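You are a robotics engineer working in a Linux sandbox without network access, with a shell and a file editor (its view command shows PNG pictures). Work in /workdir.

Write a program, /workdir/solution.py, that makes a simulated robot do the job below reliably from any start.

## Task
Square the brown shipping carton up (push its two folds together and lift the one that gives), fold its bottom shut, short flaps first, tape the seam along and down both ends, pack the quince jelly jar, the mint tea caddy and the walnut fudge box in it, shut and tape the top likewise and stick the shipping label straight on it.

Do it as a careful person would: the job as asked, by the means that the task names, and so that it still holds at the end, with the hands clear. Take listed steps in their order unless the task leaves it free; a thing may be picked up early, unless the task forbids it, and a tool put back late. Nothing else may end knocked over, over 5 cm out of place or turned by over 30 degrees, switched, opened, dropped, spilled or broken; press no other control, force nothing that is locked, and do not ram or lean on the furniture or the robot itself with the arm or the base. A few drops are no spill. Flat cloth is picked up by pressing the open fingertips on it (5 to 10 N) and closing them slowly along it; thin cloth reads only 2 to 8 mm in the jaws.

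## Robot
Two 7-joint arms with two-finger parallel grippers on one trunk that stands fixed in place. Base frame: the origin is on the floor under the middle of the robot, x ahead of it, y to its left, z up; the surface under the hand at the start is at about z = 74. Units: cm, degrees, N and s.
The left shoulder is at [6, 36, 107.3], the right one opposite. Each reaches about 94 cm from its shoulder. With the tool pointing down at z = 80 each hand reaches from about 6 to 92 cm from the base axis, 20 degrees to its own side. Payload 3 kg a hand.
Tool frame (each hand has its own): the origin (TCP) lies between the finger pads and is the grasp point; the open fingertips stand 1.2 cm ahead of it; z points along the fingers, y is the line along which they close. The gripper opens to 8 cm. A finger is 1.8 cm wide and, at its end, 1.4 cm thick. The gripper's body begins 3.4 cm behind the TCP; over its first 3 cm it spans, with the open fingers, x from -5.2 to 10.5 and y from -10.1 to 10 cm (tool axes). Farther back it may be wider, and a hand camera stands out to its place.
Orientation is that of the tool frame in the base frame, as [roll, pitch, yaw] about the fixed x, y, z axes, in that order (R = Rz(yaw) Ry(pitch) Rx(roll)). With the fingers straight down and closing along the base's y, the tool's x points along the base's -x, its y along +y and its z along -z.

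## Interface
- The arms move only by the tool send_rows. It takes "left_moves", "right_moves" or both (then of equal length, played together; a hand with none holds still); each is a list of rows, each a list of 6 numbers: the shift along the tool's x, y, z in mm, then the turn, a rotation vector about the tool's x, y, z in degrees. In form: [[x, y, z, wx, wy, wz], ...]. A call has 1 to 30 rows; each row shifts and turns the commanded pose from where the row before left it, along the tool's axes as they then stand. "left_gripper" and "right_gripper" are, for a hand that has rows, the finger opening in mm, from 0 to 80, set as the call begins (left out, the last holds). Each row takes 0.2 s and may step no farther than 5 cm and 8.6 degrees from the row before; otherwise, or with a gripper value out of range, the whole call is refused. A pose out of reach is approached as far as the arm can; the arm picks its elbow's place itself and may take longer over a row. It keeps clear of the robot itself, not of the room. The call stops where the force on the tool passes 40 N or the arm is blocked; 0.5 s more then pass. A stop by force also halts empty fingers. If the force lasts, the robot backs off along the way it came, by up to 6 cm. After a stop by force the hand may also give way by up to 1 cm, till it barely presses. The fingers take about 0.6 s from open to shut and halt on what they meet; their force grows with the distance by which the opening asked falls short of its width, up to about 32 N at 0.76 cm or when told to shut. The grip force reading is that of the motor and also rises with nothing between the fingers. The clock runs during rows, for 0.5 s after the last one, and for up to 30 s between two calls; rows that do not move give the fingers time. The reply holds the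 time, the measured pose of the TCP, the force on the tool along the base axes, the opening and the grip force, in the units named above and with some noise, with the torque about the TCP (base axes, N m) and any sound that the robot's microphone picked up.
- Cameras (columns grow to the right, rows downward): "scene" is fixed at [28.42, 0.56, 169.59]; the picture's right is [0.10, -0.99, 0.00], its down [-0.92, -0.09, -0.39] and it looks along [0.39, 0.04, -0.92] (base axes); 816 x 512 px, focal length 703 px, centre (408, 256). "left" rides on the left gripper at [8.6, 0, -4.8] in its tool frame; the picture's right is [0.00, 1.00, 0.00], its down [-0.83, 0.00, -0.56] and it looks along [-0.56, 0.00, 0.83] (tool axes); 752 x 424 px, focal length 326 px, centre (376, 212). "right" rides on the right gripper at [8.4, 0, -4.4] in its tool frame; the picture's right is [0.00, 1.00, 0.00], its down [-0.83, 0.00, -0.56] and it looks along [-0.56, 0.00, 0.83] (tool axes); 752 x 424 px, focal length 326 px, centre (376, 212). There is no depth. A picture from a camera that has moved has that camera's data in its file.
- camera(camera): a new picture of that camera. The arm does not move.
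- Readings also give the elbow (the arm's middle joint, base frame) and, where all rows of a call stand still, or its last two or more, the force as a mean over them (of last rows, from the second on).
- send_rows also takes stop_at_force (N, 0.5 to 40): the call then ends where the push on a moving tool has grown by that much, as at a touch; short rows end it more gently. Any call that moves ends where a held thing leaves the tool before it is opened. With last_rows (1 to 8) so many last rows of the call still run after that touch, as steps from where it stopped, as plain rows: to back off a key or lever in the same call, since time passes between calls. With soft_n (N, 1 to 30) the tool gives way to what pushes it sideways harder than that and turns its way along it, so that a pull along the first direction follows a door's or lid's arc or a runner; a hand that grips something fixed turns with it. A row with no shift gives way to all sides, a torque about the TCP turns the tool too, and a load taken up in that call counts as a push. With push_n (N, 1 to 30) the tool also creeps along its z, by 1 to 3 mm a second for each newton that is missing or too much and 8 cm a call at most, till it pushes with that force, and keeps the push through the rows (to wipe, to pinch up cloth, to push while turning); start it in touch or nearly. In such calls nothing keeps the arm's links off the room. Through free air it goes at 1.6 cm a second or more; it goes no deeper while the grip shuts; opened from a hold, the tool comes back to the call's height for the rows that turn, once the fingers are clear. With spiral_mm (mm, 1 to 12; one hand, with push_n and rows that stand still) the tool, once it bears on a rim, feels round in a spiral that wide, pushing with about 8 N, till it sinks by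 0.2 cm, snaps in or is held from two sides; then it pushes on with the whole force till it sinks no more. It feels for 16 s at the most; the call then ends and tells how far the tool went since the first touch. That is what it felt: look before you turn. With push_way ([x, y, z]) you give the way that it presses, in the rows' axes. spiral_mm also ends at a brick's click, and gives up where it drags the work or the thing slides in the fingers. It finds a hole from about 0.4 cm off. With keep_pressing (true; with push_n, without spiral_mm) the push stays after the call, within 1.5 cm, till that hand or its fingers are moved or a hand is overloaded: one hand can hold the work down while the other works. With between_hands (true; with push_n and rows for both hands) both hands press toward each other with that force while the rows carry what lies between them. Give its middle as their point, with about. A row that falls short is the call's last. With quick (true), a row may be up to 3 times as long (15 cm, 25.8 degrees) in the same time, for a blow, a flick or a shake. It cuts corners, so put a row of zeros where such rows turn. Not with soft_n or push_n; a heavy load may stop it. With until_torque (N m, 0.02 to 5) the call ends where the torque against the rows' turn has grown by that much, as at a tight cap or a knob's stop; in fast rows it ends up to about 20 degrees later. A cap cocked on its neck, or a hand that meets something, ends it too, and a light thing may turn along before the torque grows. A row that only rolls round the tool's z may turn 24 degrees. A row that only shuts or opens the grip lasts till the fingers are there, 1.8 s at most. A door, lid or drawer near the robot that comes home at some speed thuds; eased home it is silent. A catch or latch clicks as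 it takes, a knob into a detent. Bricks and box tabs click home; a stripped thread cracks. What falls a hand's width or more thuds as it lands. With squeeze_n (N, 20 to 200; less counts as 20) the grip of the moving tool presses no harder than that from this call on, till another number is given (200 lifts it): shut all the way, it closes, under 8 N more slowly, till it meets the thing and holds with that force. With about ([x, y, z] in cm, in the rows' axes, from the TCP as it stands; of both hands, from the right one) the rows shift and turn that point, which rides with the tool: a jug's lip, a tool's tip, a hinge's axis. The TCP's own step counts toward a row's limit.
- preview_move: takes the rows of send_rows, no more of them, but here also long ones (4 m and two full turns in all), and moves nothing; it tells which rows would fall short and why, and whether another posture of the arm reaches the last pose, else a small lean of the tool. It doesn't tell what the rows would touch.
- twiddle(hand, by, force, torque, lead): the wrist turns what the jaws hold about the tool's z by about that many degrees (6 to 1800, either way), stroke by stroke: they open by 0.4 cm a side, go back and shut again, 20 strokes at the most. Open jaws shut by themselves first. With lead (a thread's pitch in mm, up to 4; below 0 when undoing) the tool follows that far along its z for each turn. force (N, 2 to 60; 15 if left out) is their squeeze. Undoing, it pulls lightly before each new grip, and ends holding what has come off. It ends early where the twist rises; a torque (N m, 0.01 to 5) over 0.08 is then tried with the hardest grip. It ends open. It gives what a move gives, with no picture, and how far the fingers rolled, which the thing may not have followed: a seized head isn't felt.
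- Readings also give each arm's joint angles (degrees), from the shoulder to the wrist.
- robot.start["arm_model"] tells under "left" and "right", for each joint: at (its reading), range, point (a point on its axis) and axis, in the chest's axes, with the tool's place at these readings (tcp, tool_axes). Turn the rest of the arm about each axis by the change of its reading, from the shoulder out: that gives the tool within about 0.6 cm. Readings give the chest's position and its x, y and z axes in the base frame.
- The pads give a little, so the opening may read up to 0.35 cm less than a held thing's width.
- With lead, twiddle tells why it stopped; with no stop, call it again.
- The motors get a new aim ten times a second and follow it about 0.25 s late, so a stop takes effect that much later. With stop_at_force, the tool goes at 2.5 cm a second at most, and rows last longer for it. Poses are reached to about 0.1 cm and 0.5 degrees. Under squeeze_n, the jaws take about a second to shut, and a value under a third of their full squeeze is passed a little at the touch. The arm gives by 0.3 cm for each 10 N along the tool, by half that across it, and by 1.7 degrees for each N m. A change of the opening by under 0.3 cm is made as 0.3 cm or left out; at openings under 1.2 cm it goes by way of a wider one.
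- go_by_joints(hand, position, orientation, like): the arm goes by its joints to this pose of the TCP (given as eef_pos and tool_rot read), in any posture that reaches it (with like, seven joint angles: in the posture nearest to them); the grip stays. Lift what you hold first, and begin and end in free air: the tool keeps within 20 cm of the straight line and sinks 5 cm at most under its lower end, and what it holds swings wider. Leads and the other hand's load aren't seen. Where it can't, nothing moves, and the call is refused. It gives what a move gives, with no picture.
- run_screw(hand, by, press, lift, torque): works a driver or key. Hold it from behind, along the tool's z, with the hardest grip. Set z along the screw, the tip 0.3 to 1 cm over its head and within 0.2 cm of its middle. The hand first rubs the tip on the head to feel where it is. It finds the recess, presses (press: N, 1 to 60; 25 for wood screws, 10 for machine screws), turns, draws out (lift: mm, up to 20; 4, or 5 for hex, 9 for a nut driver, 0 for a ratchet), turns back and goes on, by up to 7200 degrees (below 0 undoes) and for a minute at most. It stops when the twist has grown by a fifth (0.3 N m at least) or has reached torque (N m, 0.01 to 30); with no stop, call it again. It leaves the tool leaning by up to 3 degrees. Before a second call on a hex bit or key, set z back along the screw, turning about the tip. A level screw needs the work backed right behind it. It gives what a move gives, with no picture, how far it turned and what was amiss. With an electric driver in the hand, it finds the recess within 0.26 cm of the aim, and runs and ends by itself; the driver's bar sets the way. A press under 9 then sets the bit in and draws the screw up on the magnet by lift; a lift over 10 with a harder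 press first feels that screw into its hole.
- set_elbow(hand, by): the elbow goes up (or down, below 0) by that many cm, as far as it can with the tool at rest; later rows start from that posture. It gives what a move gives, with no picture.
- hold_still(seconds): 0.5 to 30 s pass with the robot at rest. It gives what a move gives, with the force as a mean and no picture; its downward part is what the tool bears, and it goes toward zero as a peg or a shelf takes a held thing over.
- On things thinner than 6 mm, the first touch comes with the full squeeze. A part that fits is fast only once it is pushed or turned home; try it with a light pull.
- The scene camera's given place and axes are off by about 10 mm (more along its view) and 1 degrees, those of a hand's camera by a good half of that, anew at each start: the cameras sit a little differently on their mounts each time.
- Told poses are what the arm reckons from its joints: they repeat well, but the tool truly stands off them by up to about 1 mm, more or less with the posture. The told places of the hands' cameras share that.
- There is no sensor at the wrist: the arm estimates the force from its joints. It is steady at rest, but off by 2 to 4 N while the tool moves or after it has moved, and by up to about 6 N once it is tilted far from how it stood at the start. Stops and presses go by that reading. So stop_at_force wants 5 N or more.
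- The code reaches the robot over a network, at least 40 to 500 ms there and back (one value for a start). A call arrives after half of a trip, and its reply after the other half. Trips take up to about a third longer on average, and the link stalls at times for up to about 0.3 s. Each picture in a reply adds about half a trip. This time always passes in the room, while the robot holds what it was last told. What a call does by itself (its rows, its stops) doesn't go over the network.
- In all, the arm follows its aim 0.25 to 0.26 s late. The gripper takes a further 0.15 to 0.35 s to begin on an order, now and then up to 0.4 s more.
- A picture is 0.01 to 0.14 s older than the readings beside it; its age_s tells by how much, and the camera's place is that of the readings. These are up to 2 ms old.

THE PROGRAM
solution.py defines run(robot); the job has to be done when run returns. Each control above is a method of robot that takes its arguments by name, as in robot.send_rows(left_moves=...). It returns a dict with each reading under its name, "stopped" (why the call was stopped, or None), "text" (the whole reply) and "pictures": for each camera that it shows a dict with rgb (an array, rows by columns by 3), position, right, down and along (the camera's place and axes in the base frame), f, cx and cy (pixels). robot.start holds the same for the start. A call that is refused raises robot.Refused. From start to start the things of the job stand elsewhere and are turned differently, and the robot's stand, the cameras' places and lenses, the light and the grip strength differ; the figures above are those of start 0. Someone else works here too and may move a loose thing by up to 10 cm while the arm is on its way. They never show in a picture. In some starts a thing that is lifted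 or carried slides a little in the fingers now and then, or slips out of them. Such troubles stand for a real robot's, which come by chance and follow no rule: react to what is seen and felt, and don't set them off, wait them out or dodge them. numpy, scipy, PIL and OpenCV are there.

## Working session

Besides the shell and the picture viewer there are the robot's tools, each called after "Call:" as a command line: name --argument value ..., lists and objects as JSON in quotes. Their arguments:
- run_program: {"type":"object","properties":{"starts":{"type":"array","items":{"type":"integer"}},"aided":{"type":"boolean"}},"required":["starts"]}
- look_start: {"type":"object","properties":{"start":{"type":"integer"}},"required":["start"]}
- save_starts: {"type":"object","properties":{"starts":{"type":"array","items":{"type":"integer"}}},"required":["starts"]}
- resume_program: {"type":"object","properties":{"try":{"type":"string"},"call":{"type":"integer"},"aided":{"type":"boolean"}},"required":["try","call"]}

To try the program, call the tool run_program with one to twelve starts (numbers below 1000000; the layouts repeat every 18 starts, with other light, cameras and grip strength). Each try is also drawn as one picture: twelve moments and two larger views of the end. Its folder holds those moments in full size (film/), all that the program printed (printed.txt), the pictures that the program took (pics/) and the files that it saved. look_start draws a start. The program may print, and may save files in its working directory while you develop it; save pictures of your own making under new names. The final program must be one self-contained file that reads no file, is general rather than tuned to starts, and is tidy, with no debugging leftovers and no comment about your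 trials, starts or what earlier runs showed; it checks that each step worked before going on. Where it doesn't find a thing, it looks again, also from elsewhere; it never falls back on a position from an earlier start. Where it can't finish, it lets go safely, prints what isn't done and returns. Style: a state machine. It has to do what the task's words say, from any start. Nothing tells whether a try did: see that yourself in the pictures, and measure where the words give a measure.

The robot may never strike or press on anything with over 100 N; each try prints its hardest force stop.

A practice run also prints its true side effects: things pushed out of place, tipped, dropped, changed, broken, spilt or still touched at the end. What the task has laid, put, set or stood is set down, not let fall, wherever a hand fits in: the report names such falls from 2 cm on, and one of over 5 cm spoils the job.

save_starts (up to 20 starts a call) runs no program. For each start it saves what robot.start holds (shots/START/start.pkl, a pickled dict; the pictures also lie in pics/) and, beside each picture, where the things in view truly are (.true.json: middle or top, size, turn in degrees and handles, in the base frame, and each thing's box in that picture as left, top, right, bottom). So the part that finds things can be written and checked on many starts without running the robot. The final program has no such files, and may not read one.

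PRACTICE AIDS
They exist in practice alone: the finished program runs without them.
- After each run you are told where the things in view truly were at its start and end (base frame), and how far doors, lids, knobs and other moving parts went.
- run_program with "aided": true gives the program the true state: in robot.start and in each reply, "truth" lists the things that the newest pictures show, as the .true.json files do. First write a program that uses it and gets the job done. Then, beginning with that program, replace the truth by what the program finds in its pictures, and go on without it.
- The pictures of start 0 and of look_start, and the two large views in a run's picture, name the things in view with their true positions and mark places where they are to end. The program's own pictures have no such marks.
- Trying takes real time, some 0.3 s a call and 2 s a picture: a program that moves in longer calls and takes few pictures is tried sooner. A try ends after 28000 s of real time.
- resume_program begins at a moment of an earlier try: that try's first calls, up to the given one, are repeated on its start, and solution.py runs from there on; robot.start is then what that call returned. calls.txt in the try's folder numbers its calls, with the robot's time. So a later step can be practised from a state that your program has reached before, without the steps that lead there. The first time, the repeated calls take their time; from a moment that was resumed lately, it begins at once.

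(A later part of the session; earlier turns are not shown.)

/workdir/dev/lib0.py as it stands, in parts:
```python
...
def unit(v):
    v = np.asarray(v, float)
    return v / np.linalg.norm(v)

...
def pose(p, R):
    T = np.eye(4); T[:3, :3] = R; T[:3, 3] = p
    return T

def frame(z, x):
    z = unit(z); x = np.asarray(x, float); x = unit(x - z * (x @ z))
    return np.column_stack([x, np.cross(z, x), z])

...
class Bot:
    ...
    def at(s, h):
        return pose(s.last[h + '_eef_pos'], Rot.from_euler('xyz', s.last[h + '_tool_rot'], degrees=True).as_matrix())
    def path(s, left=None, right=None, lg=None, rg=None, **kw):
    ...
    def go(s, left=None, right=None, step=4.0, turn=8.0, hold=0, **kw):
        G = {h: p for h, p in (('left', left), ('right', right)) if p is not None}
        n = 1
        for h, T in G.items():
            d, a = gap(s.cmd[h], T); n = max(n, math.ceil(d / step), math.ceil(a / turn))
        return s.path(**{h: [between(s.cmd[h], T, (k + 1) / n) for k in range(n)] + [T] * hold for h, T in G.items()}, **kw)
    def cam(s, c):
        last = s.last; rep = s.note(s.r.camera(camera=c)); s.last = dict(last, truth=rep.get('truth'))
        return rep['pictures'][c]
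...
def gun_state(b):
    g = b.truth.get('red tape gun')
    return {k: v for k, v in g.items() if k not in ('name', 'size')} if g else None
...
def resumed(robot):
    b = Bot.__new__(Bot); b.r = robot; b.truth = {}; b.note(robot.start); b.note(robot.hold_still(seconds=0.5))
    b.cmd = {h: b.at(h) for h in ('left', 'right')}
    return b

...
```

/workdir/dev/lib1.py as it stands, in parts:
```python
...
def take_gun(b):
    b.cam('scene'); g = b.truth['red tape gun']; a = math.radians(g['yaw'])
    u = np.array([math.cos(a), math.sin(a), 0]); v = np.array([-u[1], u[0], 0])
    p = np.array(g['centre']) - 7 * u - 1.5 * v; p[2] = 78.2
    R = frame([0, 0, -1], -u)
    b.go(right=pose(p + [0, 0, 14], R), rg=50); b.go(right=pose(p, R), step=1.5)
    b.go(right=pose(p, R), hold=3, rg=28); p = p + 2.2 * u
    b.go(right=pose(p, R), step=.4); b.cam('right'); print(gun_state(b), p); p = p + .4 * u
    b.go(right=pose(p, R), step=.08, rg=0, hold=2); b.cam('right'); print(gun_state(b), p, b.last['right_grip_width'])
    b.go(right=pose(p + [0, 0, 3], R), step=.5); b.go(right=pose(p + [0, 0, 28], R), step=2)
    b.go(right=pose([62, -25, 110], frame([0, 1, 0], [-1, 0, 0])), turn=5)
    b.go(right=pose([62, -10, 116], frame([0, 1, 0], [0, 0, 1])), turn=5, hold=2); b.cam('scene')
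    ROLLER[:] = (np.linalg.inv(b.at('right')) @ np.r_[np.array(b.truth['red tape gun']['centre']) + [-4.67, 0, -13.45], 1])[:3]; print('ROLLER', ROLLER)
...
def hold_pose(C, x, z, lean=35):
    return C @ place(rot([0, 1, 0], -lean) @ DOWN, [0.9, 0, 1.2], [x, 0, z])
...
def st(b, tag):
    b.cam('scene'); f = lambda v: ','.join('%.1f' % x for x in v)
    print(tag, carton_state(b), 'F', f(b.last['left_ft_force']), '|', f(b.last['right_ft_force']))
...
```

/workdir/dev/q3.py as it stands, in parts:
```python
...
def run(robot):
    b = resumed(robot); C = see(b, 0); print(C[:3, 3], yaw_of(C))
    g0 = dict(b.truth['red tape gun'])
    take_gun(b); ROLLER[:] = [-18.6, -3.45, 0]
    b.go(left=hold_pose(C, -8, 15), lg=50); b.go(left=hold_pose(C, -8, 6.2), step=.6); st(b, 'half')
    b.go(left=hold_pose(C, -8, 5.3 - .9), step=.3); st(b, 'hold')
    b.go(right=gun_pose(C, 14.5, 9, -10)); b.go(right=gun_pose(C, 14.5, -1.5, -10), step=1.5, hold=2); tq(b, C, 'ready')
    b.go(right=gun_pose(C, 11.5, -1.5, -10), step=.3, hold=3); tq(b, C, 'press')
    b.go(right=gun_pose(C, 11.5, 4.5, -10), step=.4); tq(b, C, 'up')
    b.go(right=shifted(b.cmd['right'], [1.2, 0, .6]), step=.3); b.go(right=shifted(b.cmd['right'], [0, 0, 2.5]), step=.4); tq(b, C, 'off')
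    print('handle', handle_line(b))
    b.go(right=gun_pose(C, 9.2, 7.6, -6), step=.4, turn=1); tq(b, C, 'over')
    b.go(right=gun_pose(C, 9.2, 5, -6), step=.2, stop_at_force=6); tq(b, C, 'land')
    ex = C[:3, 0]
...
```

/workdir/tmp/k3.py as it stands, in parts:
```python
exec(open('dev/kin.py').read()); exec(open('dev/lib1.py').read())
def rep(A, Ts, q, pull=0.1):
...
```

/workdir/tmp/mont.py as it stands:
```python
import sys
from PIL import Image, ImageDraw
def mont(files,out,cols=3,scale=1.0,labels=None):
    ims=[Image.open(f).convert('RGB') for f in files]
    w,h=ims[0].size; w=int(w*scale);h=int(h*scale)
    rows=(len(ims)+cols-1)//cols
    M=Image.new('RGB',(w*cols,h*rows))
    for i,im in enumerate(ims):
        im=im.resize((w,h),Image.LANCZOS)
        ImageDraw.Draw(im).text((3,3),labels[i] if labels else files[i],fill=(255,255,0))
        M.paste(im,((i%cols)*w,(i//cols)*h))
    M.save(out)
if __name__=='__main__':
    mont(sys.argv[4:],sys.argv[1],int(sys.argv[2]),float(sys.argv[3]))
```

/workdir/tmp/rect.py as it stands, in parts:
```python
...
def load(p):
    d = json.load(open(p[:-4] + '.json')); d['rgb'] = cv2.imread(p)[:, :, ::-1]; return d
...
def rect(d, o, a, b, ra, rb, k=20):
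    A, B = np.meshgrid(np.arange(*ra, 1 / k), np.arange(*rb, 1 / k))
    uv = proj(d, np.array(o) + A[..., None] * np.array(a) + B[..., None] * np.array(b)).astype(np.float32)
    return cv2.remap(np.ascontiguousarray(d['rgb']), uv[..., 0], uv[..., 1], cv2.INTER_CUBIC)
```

View /workdir/tmp/m.png

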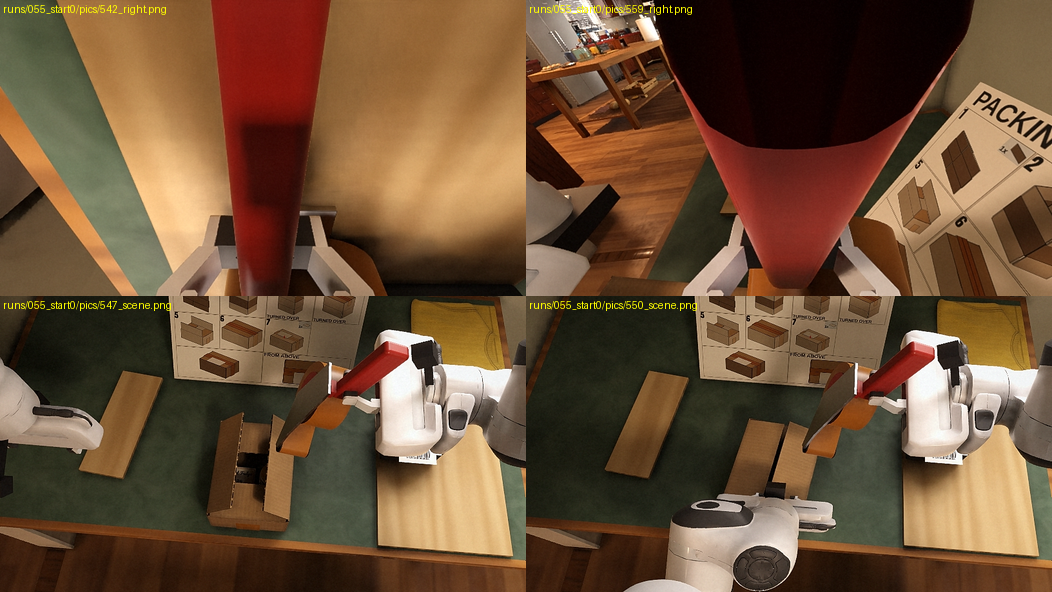

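```bash
cd /workdir && grep -H "ROLLER\|handles" runs/04[0-6]_start0/printed.txt | cut -c1-220; grep -H "^longs\|^hold" runs/0[34]*_start0/printed.txt | cut -c1-200; ls runs/046_start0/pics | grep right.png
```

```text
runs/043_start0/printed.txt:{'centre': [61.4, -42.5, 78.1], 'yaw': 0.0, 'tilt': 0, 'foot_top_z': [75.2, 81.0], 'handles': [[52.1, -44.3, 78.1]]} [ 56.6 -44.1  78.2]
runs/043_start0/printed.txt:{'centre': [61.8, -42.3, 78.1], 'yaw': 0.0, 'tilt': 0, 'foot_top_z': [75.2, 81.0], 'handles': [[52.4, -44.0, 78.1]]} [ 57.  -44.1  78.2] 2.21
runs/043_start0/printed.txt:ROLLER [-18.21  -2.94   0.05]
runs/043_start0/printed.txt:{'centre': [78.4, 2.8, 103.5], 'yaw': 179.0, 'tilt': 90, 'foot_top_z': [87.7, 119.4], 'handles': [[77.5, 2.8, 113.0]]}
runs/044_start0/printed.txt:{'centre': [67.0, 2.9, 106.1], 'yaw': 180.0, 'tilt': 90, 'foot_top_z': [89.8, 122.4], 'handles': [[67.2, 2.9, 115.6]]}
runs/044_start0/printed.txt:{'centre': [50.6, 3.4, 108.1], 'yaw': 0.0, 'tilt': 90, 'foot_top_z': [91.5, 124.6], 'handles': [[45.8, 3.4, 116.2]]}
runs/044_start0/printed.txt:{'centre': [36.9, 2.1, 94.7], 'yaw': -19.0, 'tilt': 83, 'foot_top_z': [81.7, 107.8], 'handles': [[28.3, 4.9, 97.7]]}
runs/045_start0/printed.txt:{'centre': [79.2, 2.8, 106.4], 'yaw': 179.0, 'tilt': 90, 'foot_top_z': [90.2, 122.6], 'handles': [[79.1, 2.9, 115.9]]}
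runs/045_start0/printed.txt:{'centre': [55.7, 2.7, 107.4], 'yaw': 180.0, 'tilt': 90, 'foot_top_z': [91.4, 123.5], 'handles': [[55.2, 2.7, 116.9]]}
runs/046_start0/printed.txt:{'centre': [35.5, 2.1, 92.7], 'yaw': 1.0, 'tilt': 90, 'foot_top_z': [83.5, 101.8], 'handles': [[26.0, 1.9, 92.8]]}
runs/039_start0/printed.txt:longs C[59.6,10.9,86.6] y179 t90 W 89,90,- B 87,87,53,51 T -,-,0,- |L 51.9,33.2,108.0 F -0.7,-0.1,0.8 |R 51.9,-33.2,108.1 F 0.6,3.6,0.2
runs/040_start0/printed.txt:hold C[59.6,10.8,86.6] y179 t90 W 89,90,- B 89,89,89,89 FL -0.2,1.0,7.4 |roller 65.2,-19.9,96.6 F 4.2,1.6,-2.0
runs/042_start0/printed.txt:hold C[59.5,10.9,86.6] y179 90,90,90,90 FL -1.6,3.0,-3.1 |roller 55.2,3.3,93.0 F 3.0,1.2,3.3 Ty 0.34 w 2.21
runs/043_start0/printed.txt:hold C[59.2,10.0,86.6] y-178 90,90,90,90 FL -0.6,1.1,15.4 |roller 59.2,-10.0,97.8 F 2.0,1.2,-3.0 Ty 0.17 w 2.21
runs/044_start0/printed.txt:hold C[58.9,8.2,86.5] y-179 90,90,90,90 FL 3.4,0.9,9.5 |roller 49.3,3.1,93.0 F -1.2,0.3,9.5 Ty -0.30 w 2.21
runs/046_start0/printed.txt:hold C[60.6,10.2,86.6] y-179 90,90,90,90 FL -3.8,0.0,11.8 |roller 47.4,2.3,94.1 F 2.4,0.5,-1.9 Ty 0.42 w 2.21
296_right.png
302_right.png
```

```bash
cd /workdir && python - <<'EOF'
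s=open('dev/lib1.py').read()
s=s.replace("rg=0, hold=2); b.cam('right'); print(gun_state(b), p, b.last['right_grip_width'])","rg=0, hold=2, squeeze_n=200); b.cam('right'); print(b.last['right_grip_width'], b.last['right_gripper_force'])")
s=s.replace("b.cam('right'); print(gun_state(b), p); p = p + .4 * u","p = p + .4 * u")
s=s.replace("b.go(right=pose(p + [0, 0, 3], R), step=.5);","b.go(right=pose(p + [0, 0, 3], R), step=.5, hold=4); print('lifted', b.last['right_ft_force'], b.last['right_wrist_torque']); b.cam('right');")
open('dev/lib1.py','w').write(s)
s=open('dev/q3.py').read()
s=s.replace("b.go(left=hold_pose(C, -8, 15), lg=50); b.go(left=hold_pose(C, -8, 6.2), step=.6); st(b, 'half')","b.go(left=hold_pose(C, -8, 15), lg=80); b.go(left=hold_pose(C, -8, 7), step=.6); st(b, 'half')")
s=s.replace("b.go(left=hold_pose(C, -8, 5.3 - .9), step=.3); st(b, 'hold')","b.go(left=hold_pose(C, -8, 6.2), step=.3, hold=2, lg=40); b.go(left=hold_pose(C, -8, 5.3 - .9), step=.3); st(b, 'hold')")
open('dev/q3.py','w').write(s)
EOF
cat dev/lib0.py dev/lib1.py dev/q3.py > solution.py
```

```text
(no output)
```

Call:
resume_program --try "runs/054_start0" --call 458 --aided true

```text
start 0: the program ran to its end; ended at 920 s after 64 calls; force stops 0; side effects: pc tools was pushed out of place; picture: runs/056_start0/film.png
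truly, at the start (base frame, cm): brown shipping carton middle [64.2, 11.5, 74.2], turned -90.0 degrees; quince jelly jar middle [81.8, 33.3, 78.7], turned 83.0 degrees; brown shipping carton inside top [59.7, 11.5, 81.8], turned -90.0 degrees; mint tea caddy middle [72.4, 34.5, 78.9], turned 83.0 degrees; walnut fudge box middle [62.9, 35.7, 77.2], turned 83.0 degrees; shipping label middle [70.7, -21.8, 82.7], turned -86.0 degrees; label feeder middle [73.3, -21.6, 78.9], turned -86.0 degrees; brown shipping carton back wall middle [64.2, -3.5, 75.1], turned to 178.0 degrees (shut 90.0, open 0.0); brown shipping carton back top flap middle [73.1, -3.5, 75.1], turned to 0.0 degrees (shut 90.0, open 0.0); red tape gun middle [63.2, -34.8, 78.1], turned 4.0 degrees; brown shipping carton back bottom flap middle [55.3, -3.5, 75.1], turned to 0.0 degrees (shut 90.0, open 0.0); mailing board middle [64.3, -29.5, 74.6], turned -86.0 degrees; brown shipping carton left bottom flap middle [55.7, 15.0, 74.8], turned to 0.0 degrees (shut 90.0, open 0.0); gift board middle [72.4, 34.5, 74.6], turned 83.0 degrees; brown shipping carton left wall middle [64.2, 15.0, 74.8], turned to 2.0 degrees (shut 90.0, open 0.0); brown shipping carton front bottom flap middle [55.3, 11.5, 74.2], turned to 0.0 degrees (shut 90.0, open 0.0)
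truly, at the end (base frame, cm): brown shipping carton middle [58.9, -6.1, 79.2], turned 172.0 degrees; quince jelly jar middle [59.6, -2.5, 77.9], turned -108.0 degrees; brown shipping carton inside top [60.1, 1.5, 74.8], turned 172.0 degrees; walnut fudge box middle [60.5, 4.9, 76.3], turned -99.0 degrees; shipping label middle [69.9, -30.1, 82.7], turned -90.0 degrees; red tape gun middle [61.7, -43.1, 78.1], turned -1.0 degrees; brown shipping carton back top flap middle [60.8, 6.7, 87.3], turned to 39.0 degrees (shut 90.0, open 0.0); mailing board middle [62.9, -37.3, 74.6], turned -90.0 degrees; label feeder middle [72.5, -30.1, 78.9], turned -90.0 degrees; brown shipping carton front top flap middle [59.3, -3.7, 87.2], turned to 40.8 degrees (shut 90.0, open 0.0); brown shipping carton back wall middle [61.1, 9.1, 79.2], turned to 90.2 degrees (shut 90.0, open 0.0); brown shipping carton right top flap middle [52.7, 2.5, 84.2], turned to 85.9 degrees (shut 90.0, open 0.0); gift board middle [72.4, 34.5, 74.6], turned 83.0 degrees; brown shipping carton right wall middle [49.0, 3.1, 79.2], turned to 89.8 degrees (shut 90.0, open 0.0); brown shipping carton left top flap middle [67.3, 0.4, 84.2], turned to 86.2 degrees (shut 90.0, open 0.0)
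truly, parts that move: brown shipping carton back wall turns from 90 (shut) to 0 (open) degrees: 178 at the start, 90.2 to 178 on the way, 90.2 at the end; brown shipping carton back top flap turns from 90 (shut) to 0 (open) degrees: 0 at the start, 0 to 90.3 on the way, 39 at the end; brown shipping carton back bottom flap turns from 90 (shut) to 0 (open) degrees: 0 at the start, 0 to 0 on the way, 0 at the end; brown shipping carton left bottom flap turns from 90 (shut) to 0 (open) degrees: 0 at the start, 0 to 89.7 on the way, 89.7 at the end; brown shipping carton left wall turns from 90 (shut) to 0 (open) degrees: 2 at the start, 2 to 89.8 on the way, 89.8 at the end; brown shipping carton front bottom flap turns from 90 (shut) to 0 (open) degrees: 0 at the start, 0 to 90 on the way, 90 at the end; brown shipping carton front top flap turns from 90 (shut) to 0 (open) degrees: 40.4 at the start, 40.4 to 90.3 on the way, 40.8 at the end; brown shipping carton right top flap turns from 90 (shut) to 0 (open) degrees: 85.9 at the start, 85.9 to 89.6 on the way, 85.9 at the end
[59.15  3.2  79.2 ] 0.0
2.21 31.7
lifted [-1.3, 2.1, -5.4] [-0.57, 0.46, -0.28]
ROLLER [-17.74951845  -3.04303351   1.91192101]
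half C? W 89,90,89 B 89,-,90,- T 87,-,61,62 F 2.3,1.0,5.8 | 1.8,-0.1,-1.1
hold C? W 89,90,89 B 89,-,-,- T 90,-,90,90 F -0.8,2.3,22.3 | 1.8,0.0,-0.9
ready FL -0.7,2.3,22.7 |roller 14.5,-0.2,-1.6 F 2.5,3.3,-2.5 w 2.21 
press FL -0.9,2.6,22.8 |roller 12.2,-0.2,-1.6 F 7.4,0.3,-2.0 w 2.21 
up FL -0.5,2.0,22.4 |roller 12.0,-0.2,4.3 F 7.3,0.2,-3.9 w 2.21 
off FL -0.4,2.0,21.9 |roller 12.6,-0.1,7.4 F 2.4,3.4,-3.4 w 2.21 
handle (-63.66779262315046, np.float64(10.119759175028788), 1.5138149176745392)
over FL -0.5,2.2,22.4 |roller 9.1,-0.1,7.5 F 2.6,1.2,-2.4 w 2.21 
land FL -0.6,2.7,5.9 |roller 9.0,0.1,6.1 F 0.8,1.9,4.0 w 2.21 
top FL -0.3,2.2,4.5 |roller -0.6,0.1,6.0 F 4.1,-1.5,4.9 w 2.21 
left off C[59.2,-4.5,79.2] y180 t90 W 89,90,89 B 89,-,90,- T 89,89,40,88 F -1.3,-1.4,-1.2 | 3.0,-0.6,5.5
top FL -0.7,-0.8,-1.0 |roller -10.3,0.2,6.2 F 2.8,0.3,5.1 w 2.21 
handle (-46.87219699437597, np.float64(4.758001242066914), 4.440892098500626e-16)
edge C[59.2,-4.5,79.2] y180 t90 W 89,90,89 B 89,-,90,- T 87,88,40,63 F -0.6,-0.6,-0.6 | 1.7,1.3,-1.3
round FL 0.7,-0.7,-0.3 |roller -11.9,-0.3,7.2 F 3.7,1.4,-4.1 w 2.21 
hold FL -0.2,0.5,7.8 |roller -11.8,-0.4,7.3 F 1.3,1.1,-1.8 w 2.21 
ready FL 0.0,0.0,6.7 |roller -13.8,-0.4,3.9 F 0.6,2.5,-2.1 w 2.21 
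 t 879.3 | l [64.92, 3.21, 86.3] [-179.6, 0.5, -179.7] F[0.0, 0.0, 6.7] w4.98 q[161.9, -57.3, -120.4, 94.9, -55.6, 61.3, 59.2] | r [28.28, 2.89, 91.19] [90.8, -14.7, 179.8] F[0.6, 2.5, -2.1] w2.21 q[20.2, 11.4, 19.5, 160.1, 128.7, 80.5, -70.5]
press FL 0.8,0.0,6.4 |roller -10.8,-0.1,3.6 F -4.4,2.3,-1.0 w 2.21 
down FL 2.3,-0.2,6.5 |roller -10.1,0.1,-2.1 F -4.4,4.1,-0.5 w 2.21 
 t 887.0 | l [65.03, 3.23, 86.33] [-179.5, 0.7, -179.7] F[2.3, -0.2, 6.5] w5.02 q[161.9, -57.4, -120.4, 94.8, -55.7, 61.2, 59.1] | r [32.06, 2.95, 85.47] [90.6, -15.7, -178.7] F[-4.4, 4.1, -0.5] w2.21 q[18.6, 26.8, 14.9, 149.9, 120.2, 81.6, -74.1]
back FL 2.1,0.4,6.6 |roller -11.6,-0.5,-1.8 F 3.4,-0.1,-3.3 w 2.21 
up FL -1.0,-0.2,-1.4 |roller -14.2,-0.5,7.3 F 2.3,2.5,-3.6 w 2.21 
up FL -1.3,-0.5,-0.2 |roller -7.7,-0.6,12.5 F 2.7,0.7,-1.1 w 2.21 
side FL -0.6,-0.1,0.2 |roller -4.3,-22.7,17.5 F 0.2,2.4,-2.1 w 2.21 
done C[58.9,-6.1,79.2] y172 t90 W 89,90,- B -,-,-,- T 86,85,40,39 F -0.8,-0.2,-0.5 | -1.3,1.8,0.3
{'centre': [61.7, -43.1, 78.1], 'yaw': -1.0, 'tilt': 0, 'foot_top_z': [75.2, 81.0], 'handles': [[52.3, -44.6, 78.1]]}
```

```bash
cd /workdir && ls runs/043_start0/pics | grep png | tail -8; ls runs/056_start0/pics | grep png | tail -14; grep -l "" dev/g*.py dev/t[123].py; cat dev/g2.py dev/t1.py | cut -c1-220
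```

```text
226_scene.png
228_scene.png
229_scene.png
234_right.png
236_right.png
242_scene.png
259_right.png
260_scene.png
535_scene.png
536_scene.png
542_right.png
544_right.png
548_scene.png
551_scene.png
554_scene.png
561_right.png
567_scene.png
570_right.png
571_scene.png
595_scene.png
597_left.png
dev/g1.py
dev/g2.py
dev/t1.py
dev/t2.py
dev/t3.py
ROLLER = np.array([-19.4, -2.9, 0])
def st(b, tag):
    L = b.last
    print(tag, 'R', L['right_eef_pos'], 'F', L['right_ft_force'], 'T', L['right_wrist_torque'], 'C', carton_state(b)[:26], [l for l in L['text'].split('\n') if 'sound' in l or 'hear' in l], others(b))
def run(robot):
    b = resumed(robot)
    R0 = frame([0, 1, 0], [0, 0, 1])
    b.go(left=pose([55, 30, 105], DOWN))
    for y, n in ((8, 0), (1, 25), (-6, -30)):
        R = rot([0, 1, 0], n) @ R0
        b.go(right=place(R, ROLLER, [72, y, 80]), hold=2); st(b, 'above')
        b.go(right=place(R, ROLLER, [72, y, 74]), step=.4, stop_at_force=6); st(b, 'touch')
        T = shifted(b.cmd['right'], [0, 0, -.9])
        b.go(right=T, hold=3); st(b, 'press')
        b.go(right=shifted(T, [-12, 0, 0]), step=.5); st(b, 'pull')
        b.go(right=shifted(T, [-12, 0, 4]), step=.5); st(b, 'lift')
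        b.cam('scene')
    b.go(right=shifted(T, [-12, -15, 15]), step=2); st(b, 'away')
    b.cam('scene')
def run(robot):
    b = resumed(robot); C = see(b, 0)
    take_gun(b)
    b.go(left=hold_pose(C, -8, 14), lg=40); b.go(left=hold_pose(C, -8, 6.2), step=.8)
    b.go(left=hold_pose(C, -8, 5.3 - .5), step=.3); b.cam('scene'); tb(b, 'hold'); b.show()
    b.go(right=gun_pose(C, 14.5, 9, -4)); b.show(); b.go(right=gun_pose(C, 14.5, -1, -4), step=1.5); b.cam('scene'); tb(b, 'ready')
    for x in (12.4, 12.0, 11.6):
        b.go(right=gun_pose(C, x, -1, -4), step=.3, hold=3); b.cam('scene'); tb(b, 'press %g' % x)
    for z in (1, 3, 5):
        b.go(right=gun_pose(C, x, z, -4), step=.4); b.cam('scene'); tb(b, 'up %g' % z)
    for a in (30, 60, 90):
        t = math.radians(a)
        b.go(right=gun_pose(C, 11.3 + .4 * math.cos(t), 5.2 + .7 * math.sin(t), -4), step=.3); b.cam('scene'); tb(b, 'corner %g' % a)
    for x in (8, 4, 0):
        b.go(right=gun_pose(C, x, 5.9, 0), step=.5); b.cam('scene'); tb(b, 'top %g' % x)
    b.cam('left'); b.cam('right')
```

```bash
cd /workdir && python tmp/mont.py tmp/m.png 2 0.8 runs/043_start0/pics/236_right.png runs/056_start0/pics/542_right.png runs/043_start0/pics/259_right.png runs/056_start0/pics/544_right.png && python - <<'EOF'
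from PIL import Image
a=Image.open('/workdir/tmp/m.png')
b=Image.open('/workdir/runs/043_start0/pics/242_scene.png').crop((400,20,700,260)).resize((600,480),Image.LANCZOS)
c=Image.open('/workdir/shots/0/pics/000_right.png')
print(a.size)
M=Image.new('RGB',(a.size[0],a.size[1]+480)); M.paste(a,(0,0)); M.paste(b,(0,a.size[1])); M.paste(c.crop((100,0,500,320)).resize((600,480),Image.LANCZOS),(600,a.size[1])); M.save('/workdir/tmp/m.png')
EOF
```

```text
(1202, 678)
```

View /workdir/tmp/m.png

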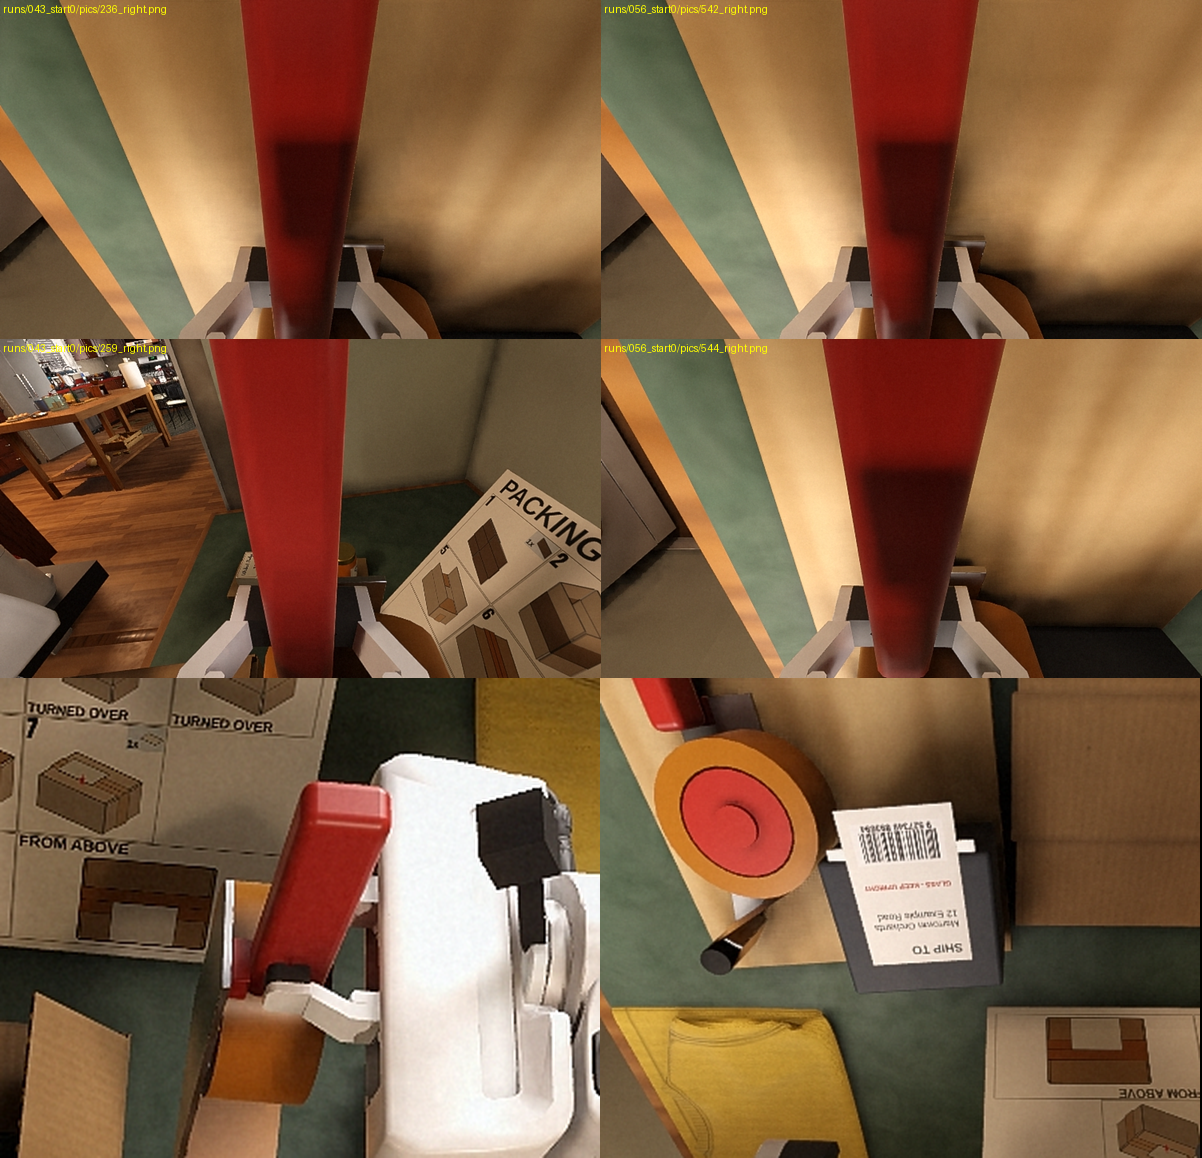

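```bash
cd /workdir && cat runs/056_start0/pics/561_right.json; cat > tmp/h1.py <<'EOF'
import json, sys
exec(open('/workdir/dev/lib0.py').read())
def handle_axis(rgb, f, cx, cy):
    im = cv2.GaussianBlur(rgb, (0, 0), 1.0).astype(float) + 4
    red = np.log(im[..., 0] / im[..., 1]) - 2.0 * np.log(im[..., 1] / im[..., 2]).clip(0)
    mask = (red > .45).astype(np.uint8)
    mask = cv2.morphologyEx(mask, cv2.MORPH_CLOSE, np.ones((5, 5), np.uint8))
    n, lab = cv2.connectedComponents(mask); k = lab[260, int(cx)]
    rows = np.arange(120, 295, 4); E = []
    for r in rows:
        c = np.flatnonzero(lab[r] == k); E.append((c[0] - .5, c[-1] + .5))
    E = np.array(E); N = []; res = []
    for e in E.T:
        ok = np.ones(len(rows), bool)
        for _ in range(4):
            p = np.polyfit(rows[ok], e[ok], 1); d = np.abs(e - np.polyval(p, rows)); ok = d < max(1, 2 * np.median(d))
        a, b = [np.array([(np.polyval(p, r) - cx) / f, (r - cy) / f, 1]) for r in (120, 300)]
        N.append(unit(np.cross(a, b))); res.append(d[ok].std())
    Rc = np.column_stack([[0, 1, 0], unit([-0.827, 0, -0.562]), unit([-0.562, 0, 0.827])])
    N = [Rc @ n for n in N]
    d = unit(np.cross(*N)); d *= np.sign(d[0])
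    half = math.acos(N[0] @ N[1]) / 2
    m = unit(np.cross(unit(N[0] + N[1]), d)); m *= np.sign(m[2])
    p = np.array([8.4, 0, -4.4]) + m * 1.1 / math.tan(half); p -= d * p[0] / d[0]
    return d, p, res
for fn in sys.argv[1:]:
    j = json.load(open(fn + '.json')); rgb = cv2.imread(fn + '.png')[..., ::-1].copy()
    d, p, res = handle_axis(rgb, j.get('f', 326), 376, 212)
    print(fn, 'pivot %.1f twist %.1f' % (math.degrees(math.asin(-d[2])), math.degrees(math.asin(d[1]))), p.round(2), np.round(res, 2))
EOF
python tmp/h1.py runs/043_start0/pics/{236,259}_right runs/056_start0/pics/{542,544,561,570}_right runs/046_start0/pics/{296,302}_right; python -c "import cv2; print(cv2.__version__, hasattr(cv2,'SIFT_create'))"
```

```text
{"position": [79.87, -1.18, 112.7], "right": [0.985, -0.0015, -0.1722], "down": [-0.1427, -0.5667, -0.8115], "along": [-0.0964, 0.8239, -0.5584], "f": 325.9, "cx": 376.0, "cy": 212.0, "age_s": 0.025}runs/043_start0/pics/236_right pivot 6.6 twist 0.6 [0.   0.03 1.7 ] [0.27 0.78]
runs/043_start0/pics/259_right pivot 2.0 twist -2.3 [ 0.   -0.    0.82] [0.26 0.18]
runs/056_start0/pics/542_right pivot 6.8 twist 0.5 [0.   0.04 1.74] [0.26 0.52]
runs/056_start0/pics/544_right pivot 17.7 twist 1.9 [ 0.   -0.15  1.97] [0.27 0.37]
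runs/056_start0/pics/561_right pivot 23.0 twist 2.1 [ 0.   -0.23  0.68] [0.49 1.05]
runs/056_start0/pics/570_right pivot 21.3 twist 0.6 [ 0.   -0.    0.29] [0.64 0.52]
runs/046_start0/pics/296_right pivot 3.3 twist 0.2 [0.   0.15 1.06] [0.26 0.23]
runs/046_start0/pics/302_right pivot 2.1 twist 1.0 [0.   0.13 0.92] [0.25 0.24]
4.12.0 True
```

```bash
cd /workdir && cat > dev/lib2.py <<'EOF'

CAM_AXES = np.column_stack([[0, 1, 0], unit([-0.827, 0, -0.562]), unit([-0.562, 0, 0.827])])
def handle_axis(rgb, f, cx, cy):
    im = cv2.GaussianBlur(rgb.astype(np.float32), (0, 0), sigmaX=.8, sigmaY=2.5)
    share = (im[..., 1] + 2) / (im[..., 0] + im[..., 1] + 6)
    own = np.median(share[200:290, int(cx) - 15:int(cx) + 15])
    mask = cv2.morphologyEx((share < own + .07).astype(np.uint8), cv2.MORPH_CLOSE, np.ones((5, 9), np.uint8))
    n, lab = cv2.connectedComponents(mask); k = lab[260, int(cx)]
    grad = np.abs(cv2.Sobel(im, cv2.CV_32F, 1, 0))[..., 1:].sum(2)
    rows = np.arange(6, 295, 4); N = []; res = []
    for side in (0, -1):
        P = []
        for r in rows:
            c = np.flatnonzero(lab[r] == k)
            if len(c) < 30 or not 8 < c[side] < rgb.shape[1] - 8: continue
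            c = c[side] - 6 + int(np.argmax(grad[r, c[side] - 6:c[side] + 7])); a, b, d = grad[r, c - 1:c + 2]
            P.append((r, c + np.clip(.5 * (a - d) / (a - 2 * b + d - 1e-6), -1, 1)))
        r, e = np.array(P).T; ok = r > 150
        for _ in range(6):
            p = np.polyfit(r[ok], e[ok], 1); d = np.abs(e - np.polyval(p, r)); ok = d < max(.8, 2 * np.median(d[ok]))
        a, b = [np.array([(np.polyval(p, r) - cx) / f, (r - cy) / f, 1]) for r in (120, 300)]
        N.append(CAM_AXES @ unit(np.cross(a, b))); res.append((round(d[ok].std(), 2), int(ok.sum())))
    d = unit(np.cross(*N)); d *= np.sign(d[0])
    half = math.acos(N[0] @ N[1]) / 2
    m = unit(np.cross(unit(N[0] + N[1]), d)); m *= np.sign(m[2])
    p = np.array([8.4, 0, -4.4]) + m * 1.1 / math.tan(half); p -= d * p[0] / d[0]
    return d, p, res
EOF
cat > tmp/h1.py <<'EOF'
import json, sys
exec(open('/workdir/dev/lib0.py').read()); exec(open('/workdir/dev/lib2.py').read())
for fn in sys.argv[1:]:
    j = json.load(open(fn + '.json')); rgb = cv2.imread(fn + '.png')[..., ::-1].copy()
    d, p, res = handle_axis(rgb, j.get('f', 326), 376, 212)
    print(fn, 'pivot %.1f twist %.1f' % (math.degrees(math.asin(-d[2])), math.degrees(math.asin(d[1]))), p.round(2), [(float(a),b) for a,b in res])
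EOF
python tmp/h1.py runs/043_start0/pics/{236,259}_right runs/056_start0/pics/{542,544,561,570}_right runs/046_start0/pics/{296,302}_right
```

```text
runs/043_start0/pics/236_right pivot 5.2 twist 1.5 [ 0.   -0.04  1.11] [(0.08, 73), (0.46, 38)]
runs/043_start0/pics/259_right pivot -1.3 twist -2.8 [0.   0.07 0.35] [(0.15, 59), (0.19, 53)]
runs/056_start0/pics/542_right pivot 2.5 twist 0.9 [0.   0.02 0.9 ] [(0.08, 73), (0.21, 35)]
runs/056_start0/pics/544_right pivot 12.9 twist 1.6 [ 0.   -0.08  1.1 ] [(0.03, 73), (0.21, 20)]
runs/056_start0/pics/561_right pivot 18.8 twist 0.2 [0.   0.07 0.01] [(0.25, 21), (0.52, 35)]Traceback (most recent call last):
  File "/workdir/tmp/h1.py", line 5, in <module>
    d, p, res = handle_axis(rgb, j.get('f', 326), 376, 212)
                ~~~~~~~~~~~^^^^^^^^^^^^^^^^^^^^^^^^^^^^^^^^
  File "<string>", line 18, in handle_axis
ValueError: not enough values to unpack (expected 2, got 0)
```

```bash
cd /workdir && cat > dev/q4.py <<'EOF'
def run(robot):
    b = resumed(robot); b.cam('scene')
    for z, fwd in ((78.2, 3.6), (77.8, 3.6), (78.6, 3.6), (78.2, 1.2)):
        g = b.truth['red tape gun']; a = math.radians(g['yaw']); c0 = np.array(g['centre'])
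        u = np.array([math.cos(a), math.sin(a), 0]); v = np.array([-u[1], u[0], 0])
        p = c0 - 7 * u - 1.6 * v; p[2] = z; R = frame([0, 0, -1], -u)
        b.go(right=pose(p + [0, 0, 8], R), rg=50); b.go(right=pose(p, R), step=1.5)
        b.go(right=pose(p, R), hold=3, rg=26); p = p + fwd * u
        b.go(right=pose(p, R), step=.3); b.cam('right'); c1 = np.array(b.truth['red tape gun']['centre'])
        b.go(right=pose(p, R), rg=0, hold=5, squeeze_n=200); b.cam('right'); g = b.truth['red tape gun']
        print(z, fwd, 'pushed', (c1 - c0).round(1), 'rel', (p - g['centre']).round(1), g['yaw'], b.last['right_grip_width'])
        b.go(right=pose(p + [0, 0, 9], R), step=1, hold=12); b.cam('right'); g = b.truth['red tape gun']
        print('   lifted', (b.at('right')[:3, 3] - g['centre']).round(1), g['tilt'], g['foot_top_z'], b.last['right_ft_force'], b.last['right_wrist_torque'])
        p = p - (fwd - 2.6) * u
        b.go(right=pose(p, R), step=.6); b.go(right=b.cmd['right'], hold=4, rg=40); b.go(right=pose(p - 2 * u, R), step=.6)
        b.go(right=pose(p - 2 * u + [0, 0, 14], R)); b.cam('right'); b.cam('scene')
EOF
cat dev/lib0.py dev/lib1.py dev/q4.py > solution.py
```

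```text
(no output)
```

Call:
resume_program --try "runs/054_start0" --call 458 --aided true

```text
start 0: the program ran to its end; ended at 881 s after 62 calls; force stops 0; side effects: pc tools was pushed out of place; picture: runs/057_start0/film.png
truly, at the start (base frame, cm): brown shipping carton middle [64.2, 11.5, 74.2], turned -90.0 degrees; quince jelly jar middle [81.8, 33.3, 78.7], turned 83.0 degrees; brown shipping carton inside top [59.7, 11.5, 81.8], turned -90.0 degrees; mint tea caddy middle [72.4, 34.5, 78.9], turned 83.0 degrees; walnut fudge box middle [62.9, 35.7, 77.2], turned 83.0 degrees; shipping label middle [70.7, -21.8, 82.7], turned -86.0 degrees; label feeder middle [73.3, -21.6, 78.9], turned -86.0 degrees; brown shipping carton back wall middle [64.2, -3.5, 75.1], turned to 178.0 degrees (shut 90.0, open 0.0); brown shipping carton back top flap middle [73.1, -3.5, 75.1], turned to 0.0 degrees (shut 90.0, open 0.0); red tape gun middle [63.2, -34.8, 78.1], turned 4.0 degrees; brown shipping carton back bottom flap middle [55.3, -3.5, 75.1], turned to 0.0 degrees (shut 90.0, open 0.0); mailing board middle [64.3, -29.5, 74.6], turned -86.0 degrees; brown shipping carton left bottom flap middle [55.7, 15.0, 74.8], turned to 0.0 degrees (shut 90.0, open 0.0); gift board middle [72.4, 34.5, 74.6], turned 83.0 degrees; brown shipping carton left wall middle [64.2, 15.0, 74.8], turned to 2.0 degrees (shut 90.0, open 0.0); brown shipping carton front bottom flap middle [55.3, 11.5, 74.2], turned to 0.0 degrees (shut 90.0, open 0.0)
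truly, at the end (base frame, cm): brown shipping carton middle [59.2, -4.5, 79.2], turned -180.0 degrees; quince jelly jar middle [59.3, -0.8, 77.9], turned -100.0 degrees; brown shipping carton inside top [59.2, 3.2, 74.8], turned -180.0 degrees; walnut fudge box middle [59.1, 6.6, 76.3], turned -90.0 degrees; shipping label middle [69.9, -30.2, 82.7], turned -90.0 degrees; red tape gun middle [61.0, -42.3, 78.1], turned 0.0 degrees; mailing board middle [62.9, -37.4, 74.6], turned -90.0 degrees; label feeder middle [72.5, -30.2, 78.9], turned -90.0 degrees; brown shipping carton back top flap middle [59.1, 8.5, 87.3], turned to 38.7 degrees (shut 90.0, open 0.0); brown shipping carton back wall middle [59.1, 10.9, 79.2], turned to 90.2 degrees (shut 90.0, open 0.0); brown shipping carton right top flap middle [51.8, 3.2, 84.2], turned to 85.9 degrees (shut 90.0, open 0.0); gift board middle [72.4, 34.5, 74.6], turned 83.0 degrees; brown shipping carton left top flap middle [66.5, 3.2, 84.2], turned to 86.1 degrees (shut 90.0, open 0.0); brown shipping carton front top flap middle [59.2, -2.0, 87.2], turned to 40.4 degrees (shut 90.0, open 0.0); brown shipping carton right wall middle [48.0, 3.2, 79.2], turned to 89.8 degrees (shut 90.0, open 0.0)
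truly, parts that move: brown shipping carton back wall turns from 90 (shut) to 0 (open) degrees: 178 at the start, 90.2 to 178 on the way, 90.2 at the end; brown shipping carton back top flap turns from 90 (shut) to 0 (open) degrees: 0 at the start, 0 to 38.7 on the way, 38.7 at the end; brown shipping carton back bottom flap turns from 90 (shut) to 0 (open) degrees: 0 at the start, 0 to 0 on the way, 0 at the end; brown shipping carton left bottom flap turns from 90 (shut) to 0 (open) degrees: 0 at the start, 0 to 0 on the way, 0 at the end; brown shipping carton left wall turns from 90 (shut) to 0 (open) degrees: 2 at the start, 2 to 2 on the way, 2 at the end; brown shipping carton front bottom flap turns from 90 (shut) to 0 (open) degrees: 0 at the start, 0 to 90 on the way, 90 at the end; brown shipping carton front top flap turns from 90 (shut) to 0 (open) degrees: 40.4 at the start, 40.4 to 40.4 on the way, 40.4 at the end; brown shipping carton right top flap turns from 90 (shut) to 0 (open) degrees: 85.9 at the start, 85.9 to 85.9 on the way, 85.9 at the end
78.2 3.6 pushed [0. 0. 0.] rel [-3.4 -1.6  0.1] 0.0 2.21
   lifted [-3.3 -1.7  0.3] 3 [83.4, 90.5] [1.8, 2.0, -3.6] [-0.36, 0.41, -0.14]
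77.8 3.6 pushed [0. 0. 0.] rel [-3.3 -1.7 -0.3] 0.0 2.21
   lifted [-3.2 -1.7 -0.1] 0 [84.1, 90.0] [1.6, 2.4, -5.1] [-0.46, 0.39, -0.08]
78.6 3.6 pushed [0. 0. 0.] rel [-3.4 -1.7  0.5] 0.0 2.21
   lifted [-3.2 -1.8  0.8] 0 [84.1, 90.0] [1.4, 1.7, -4.0] [-0.24, 0.48, -0.04]
78.2 1.2 pushed [0. 0. 0.] rel [-5.8 -1.7  0.1] 0.0 2.21
   lifted [-5.4 -1.8  1.3] 10 [80.4, 91.7] [0.7, 2.2, -4.4] [-0.32, 0.47, -0.12]
```

```bash
cd /workdir && ls runs/057_start0/pics | grep png | tail -22 | tr '\n' ' '; cat tmp/rect.py | head -30
```

```text
535_scene.png 540_right.png 542_right.png 544_right.png 549_right.png 550_scene.png 555_right.png 557_right.png 559_right.png 564_right.png 565_scene.png 570_right.png 572_right.png 574_right.png 579_right.png 580_scene.png 585_right.png 587_right.png 589_right.png 594_right.png 595_scene.png import json, sys, numpy as np, cv2
def load(p):
    d = json.load(open(p[:-4] + '.json')); d['rgb'] = cv2.imread(p)[:, :, ::-1]; return d
def proj(d, P):
    q = np.asarray(P, float) - d['position']
    z = q @ np.array(d['along'])
    return np.stack([d['cx'] + d['f'] * (q @ np.array(d['right'])) / z, d['cy'] + d['f'] * (q @ np.array(d['down'])) / z], -1)
def rect(d, o, a, b, ra, rb, k=20):
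    A, B = np.meshgrid(np.arange(*ra, 1 / k), np.arange(*rb, 1 / k))
    uv = proj(d, np.array(o) + A[..., None] * np.array(a) + B[..., None] * np.array(b)).astype(np.float32)
    return cv2.remap(np.ascontiguousarray(d['rgb']), uv[..., 0], uv[..., 1], cv2.INTER_CUBIC)
```

```bash
cd /workdir && python - <<'EOF'
import sys; sys.path.insert(0,'tmp')
from rect import *
import glob
ims=[]
d=load('runs/054_start0/pics/529_scene.png')
fs=sorted(glob.glob('runs/054_start0/film/*'))
print(fs[-4:])
for f,c,yaw in (('shots/2/pics/000_right.png',None,0),('shots/5/pics/000_right.png',None,0),('shots/9/pics/000_right.png',None,0)):
    d=load(f); T={t['name']:t for t in json.load(open(f[:-4]+'.true.json'))['things']}
    g=T.get('red tape gun'); print(g and (g['centre'],g['yaw']), d['position'])
    if not g: continue
    a=np.radians(g['yaw']); u=np.array([np.cos(a),np.sin(a),0]); v=np.array([-u[1],u[0],0])
    im=rect(d,[g['centre'][0],g['centre'][1],80.],u,-v,(-18,18),(-8,8),20).copy()
    for x in range(-15,16,5): cv2.line(im,(int((x+18)*20),0),(int((x+18)*20),8),(0,255,0),2)
    cv2.circle(im,(360,160),3,(0,255,0),-1)
    ims.append(im)
a=cv2.resize(cv2.imread('runs/057_start0/pics/544_right.png')[...,::-1],(720,406))
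cv2.imwrite('tmp/m.png',np.vstack(ims[:2]+[a])[...,::-1])
EOF
```

```text
['runs/054_start0/film/08_754s.png', 'runs/054_start0/film/09_765s.png', 'runs/054_start0/film/10_767s.png', 'runs/054_start0/film/11_786s.png']
None [48.22, -18.06, 115.6]
([68.6, -43.8, 78.1], 2.0) [46.24, -23.47, 106.21]
None [39.81, -4.07, 108.89]
```

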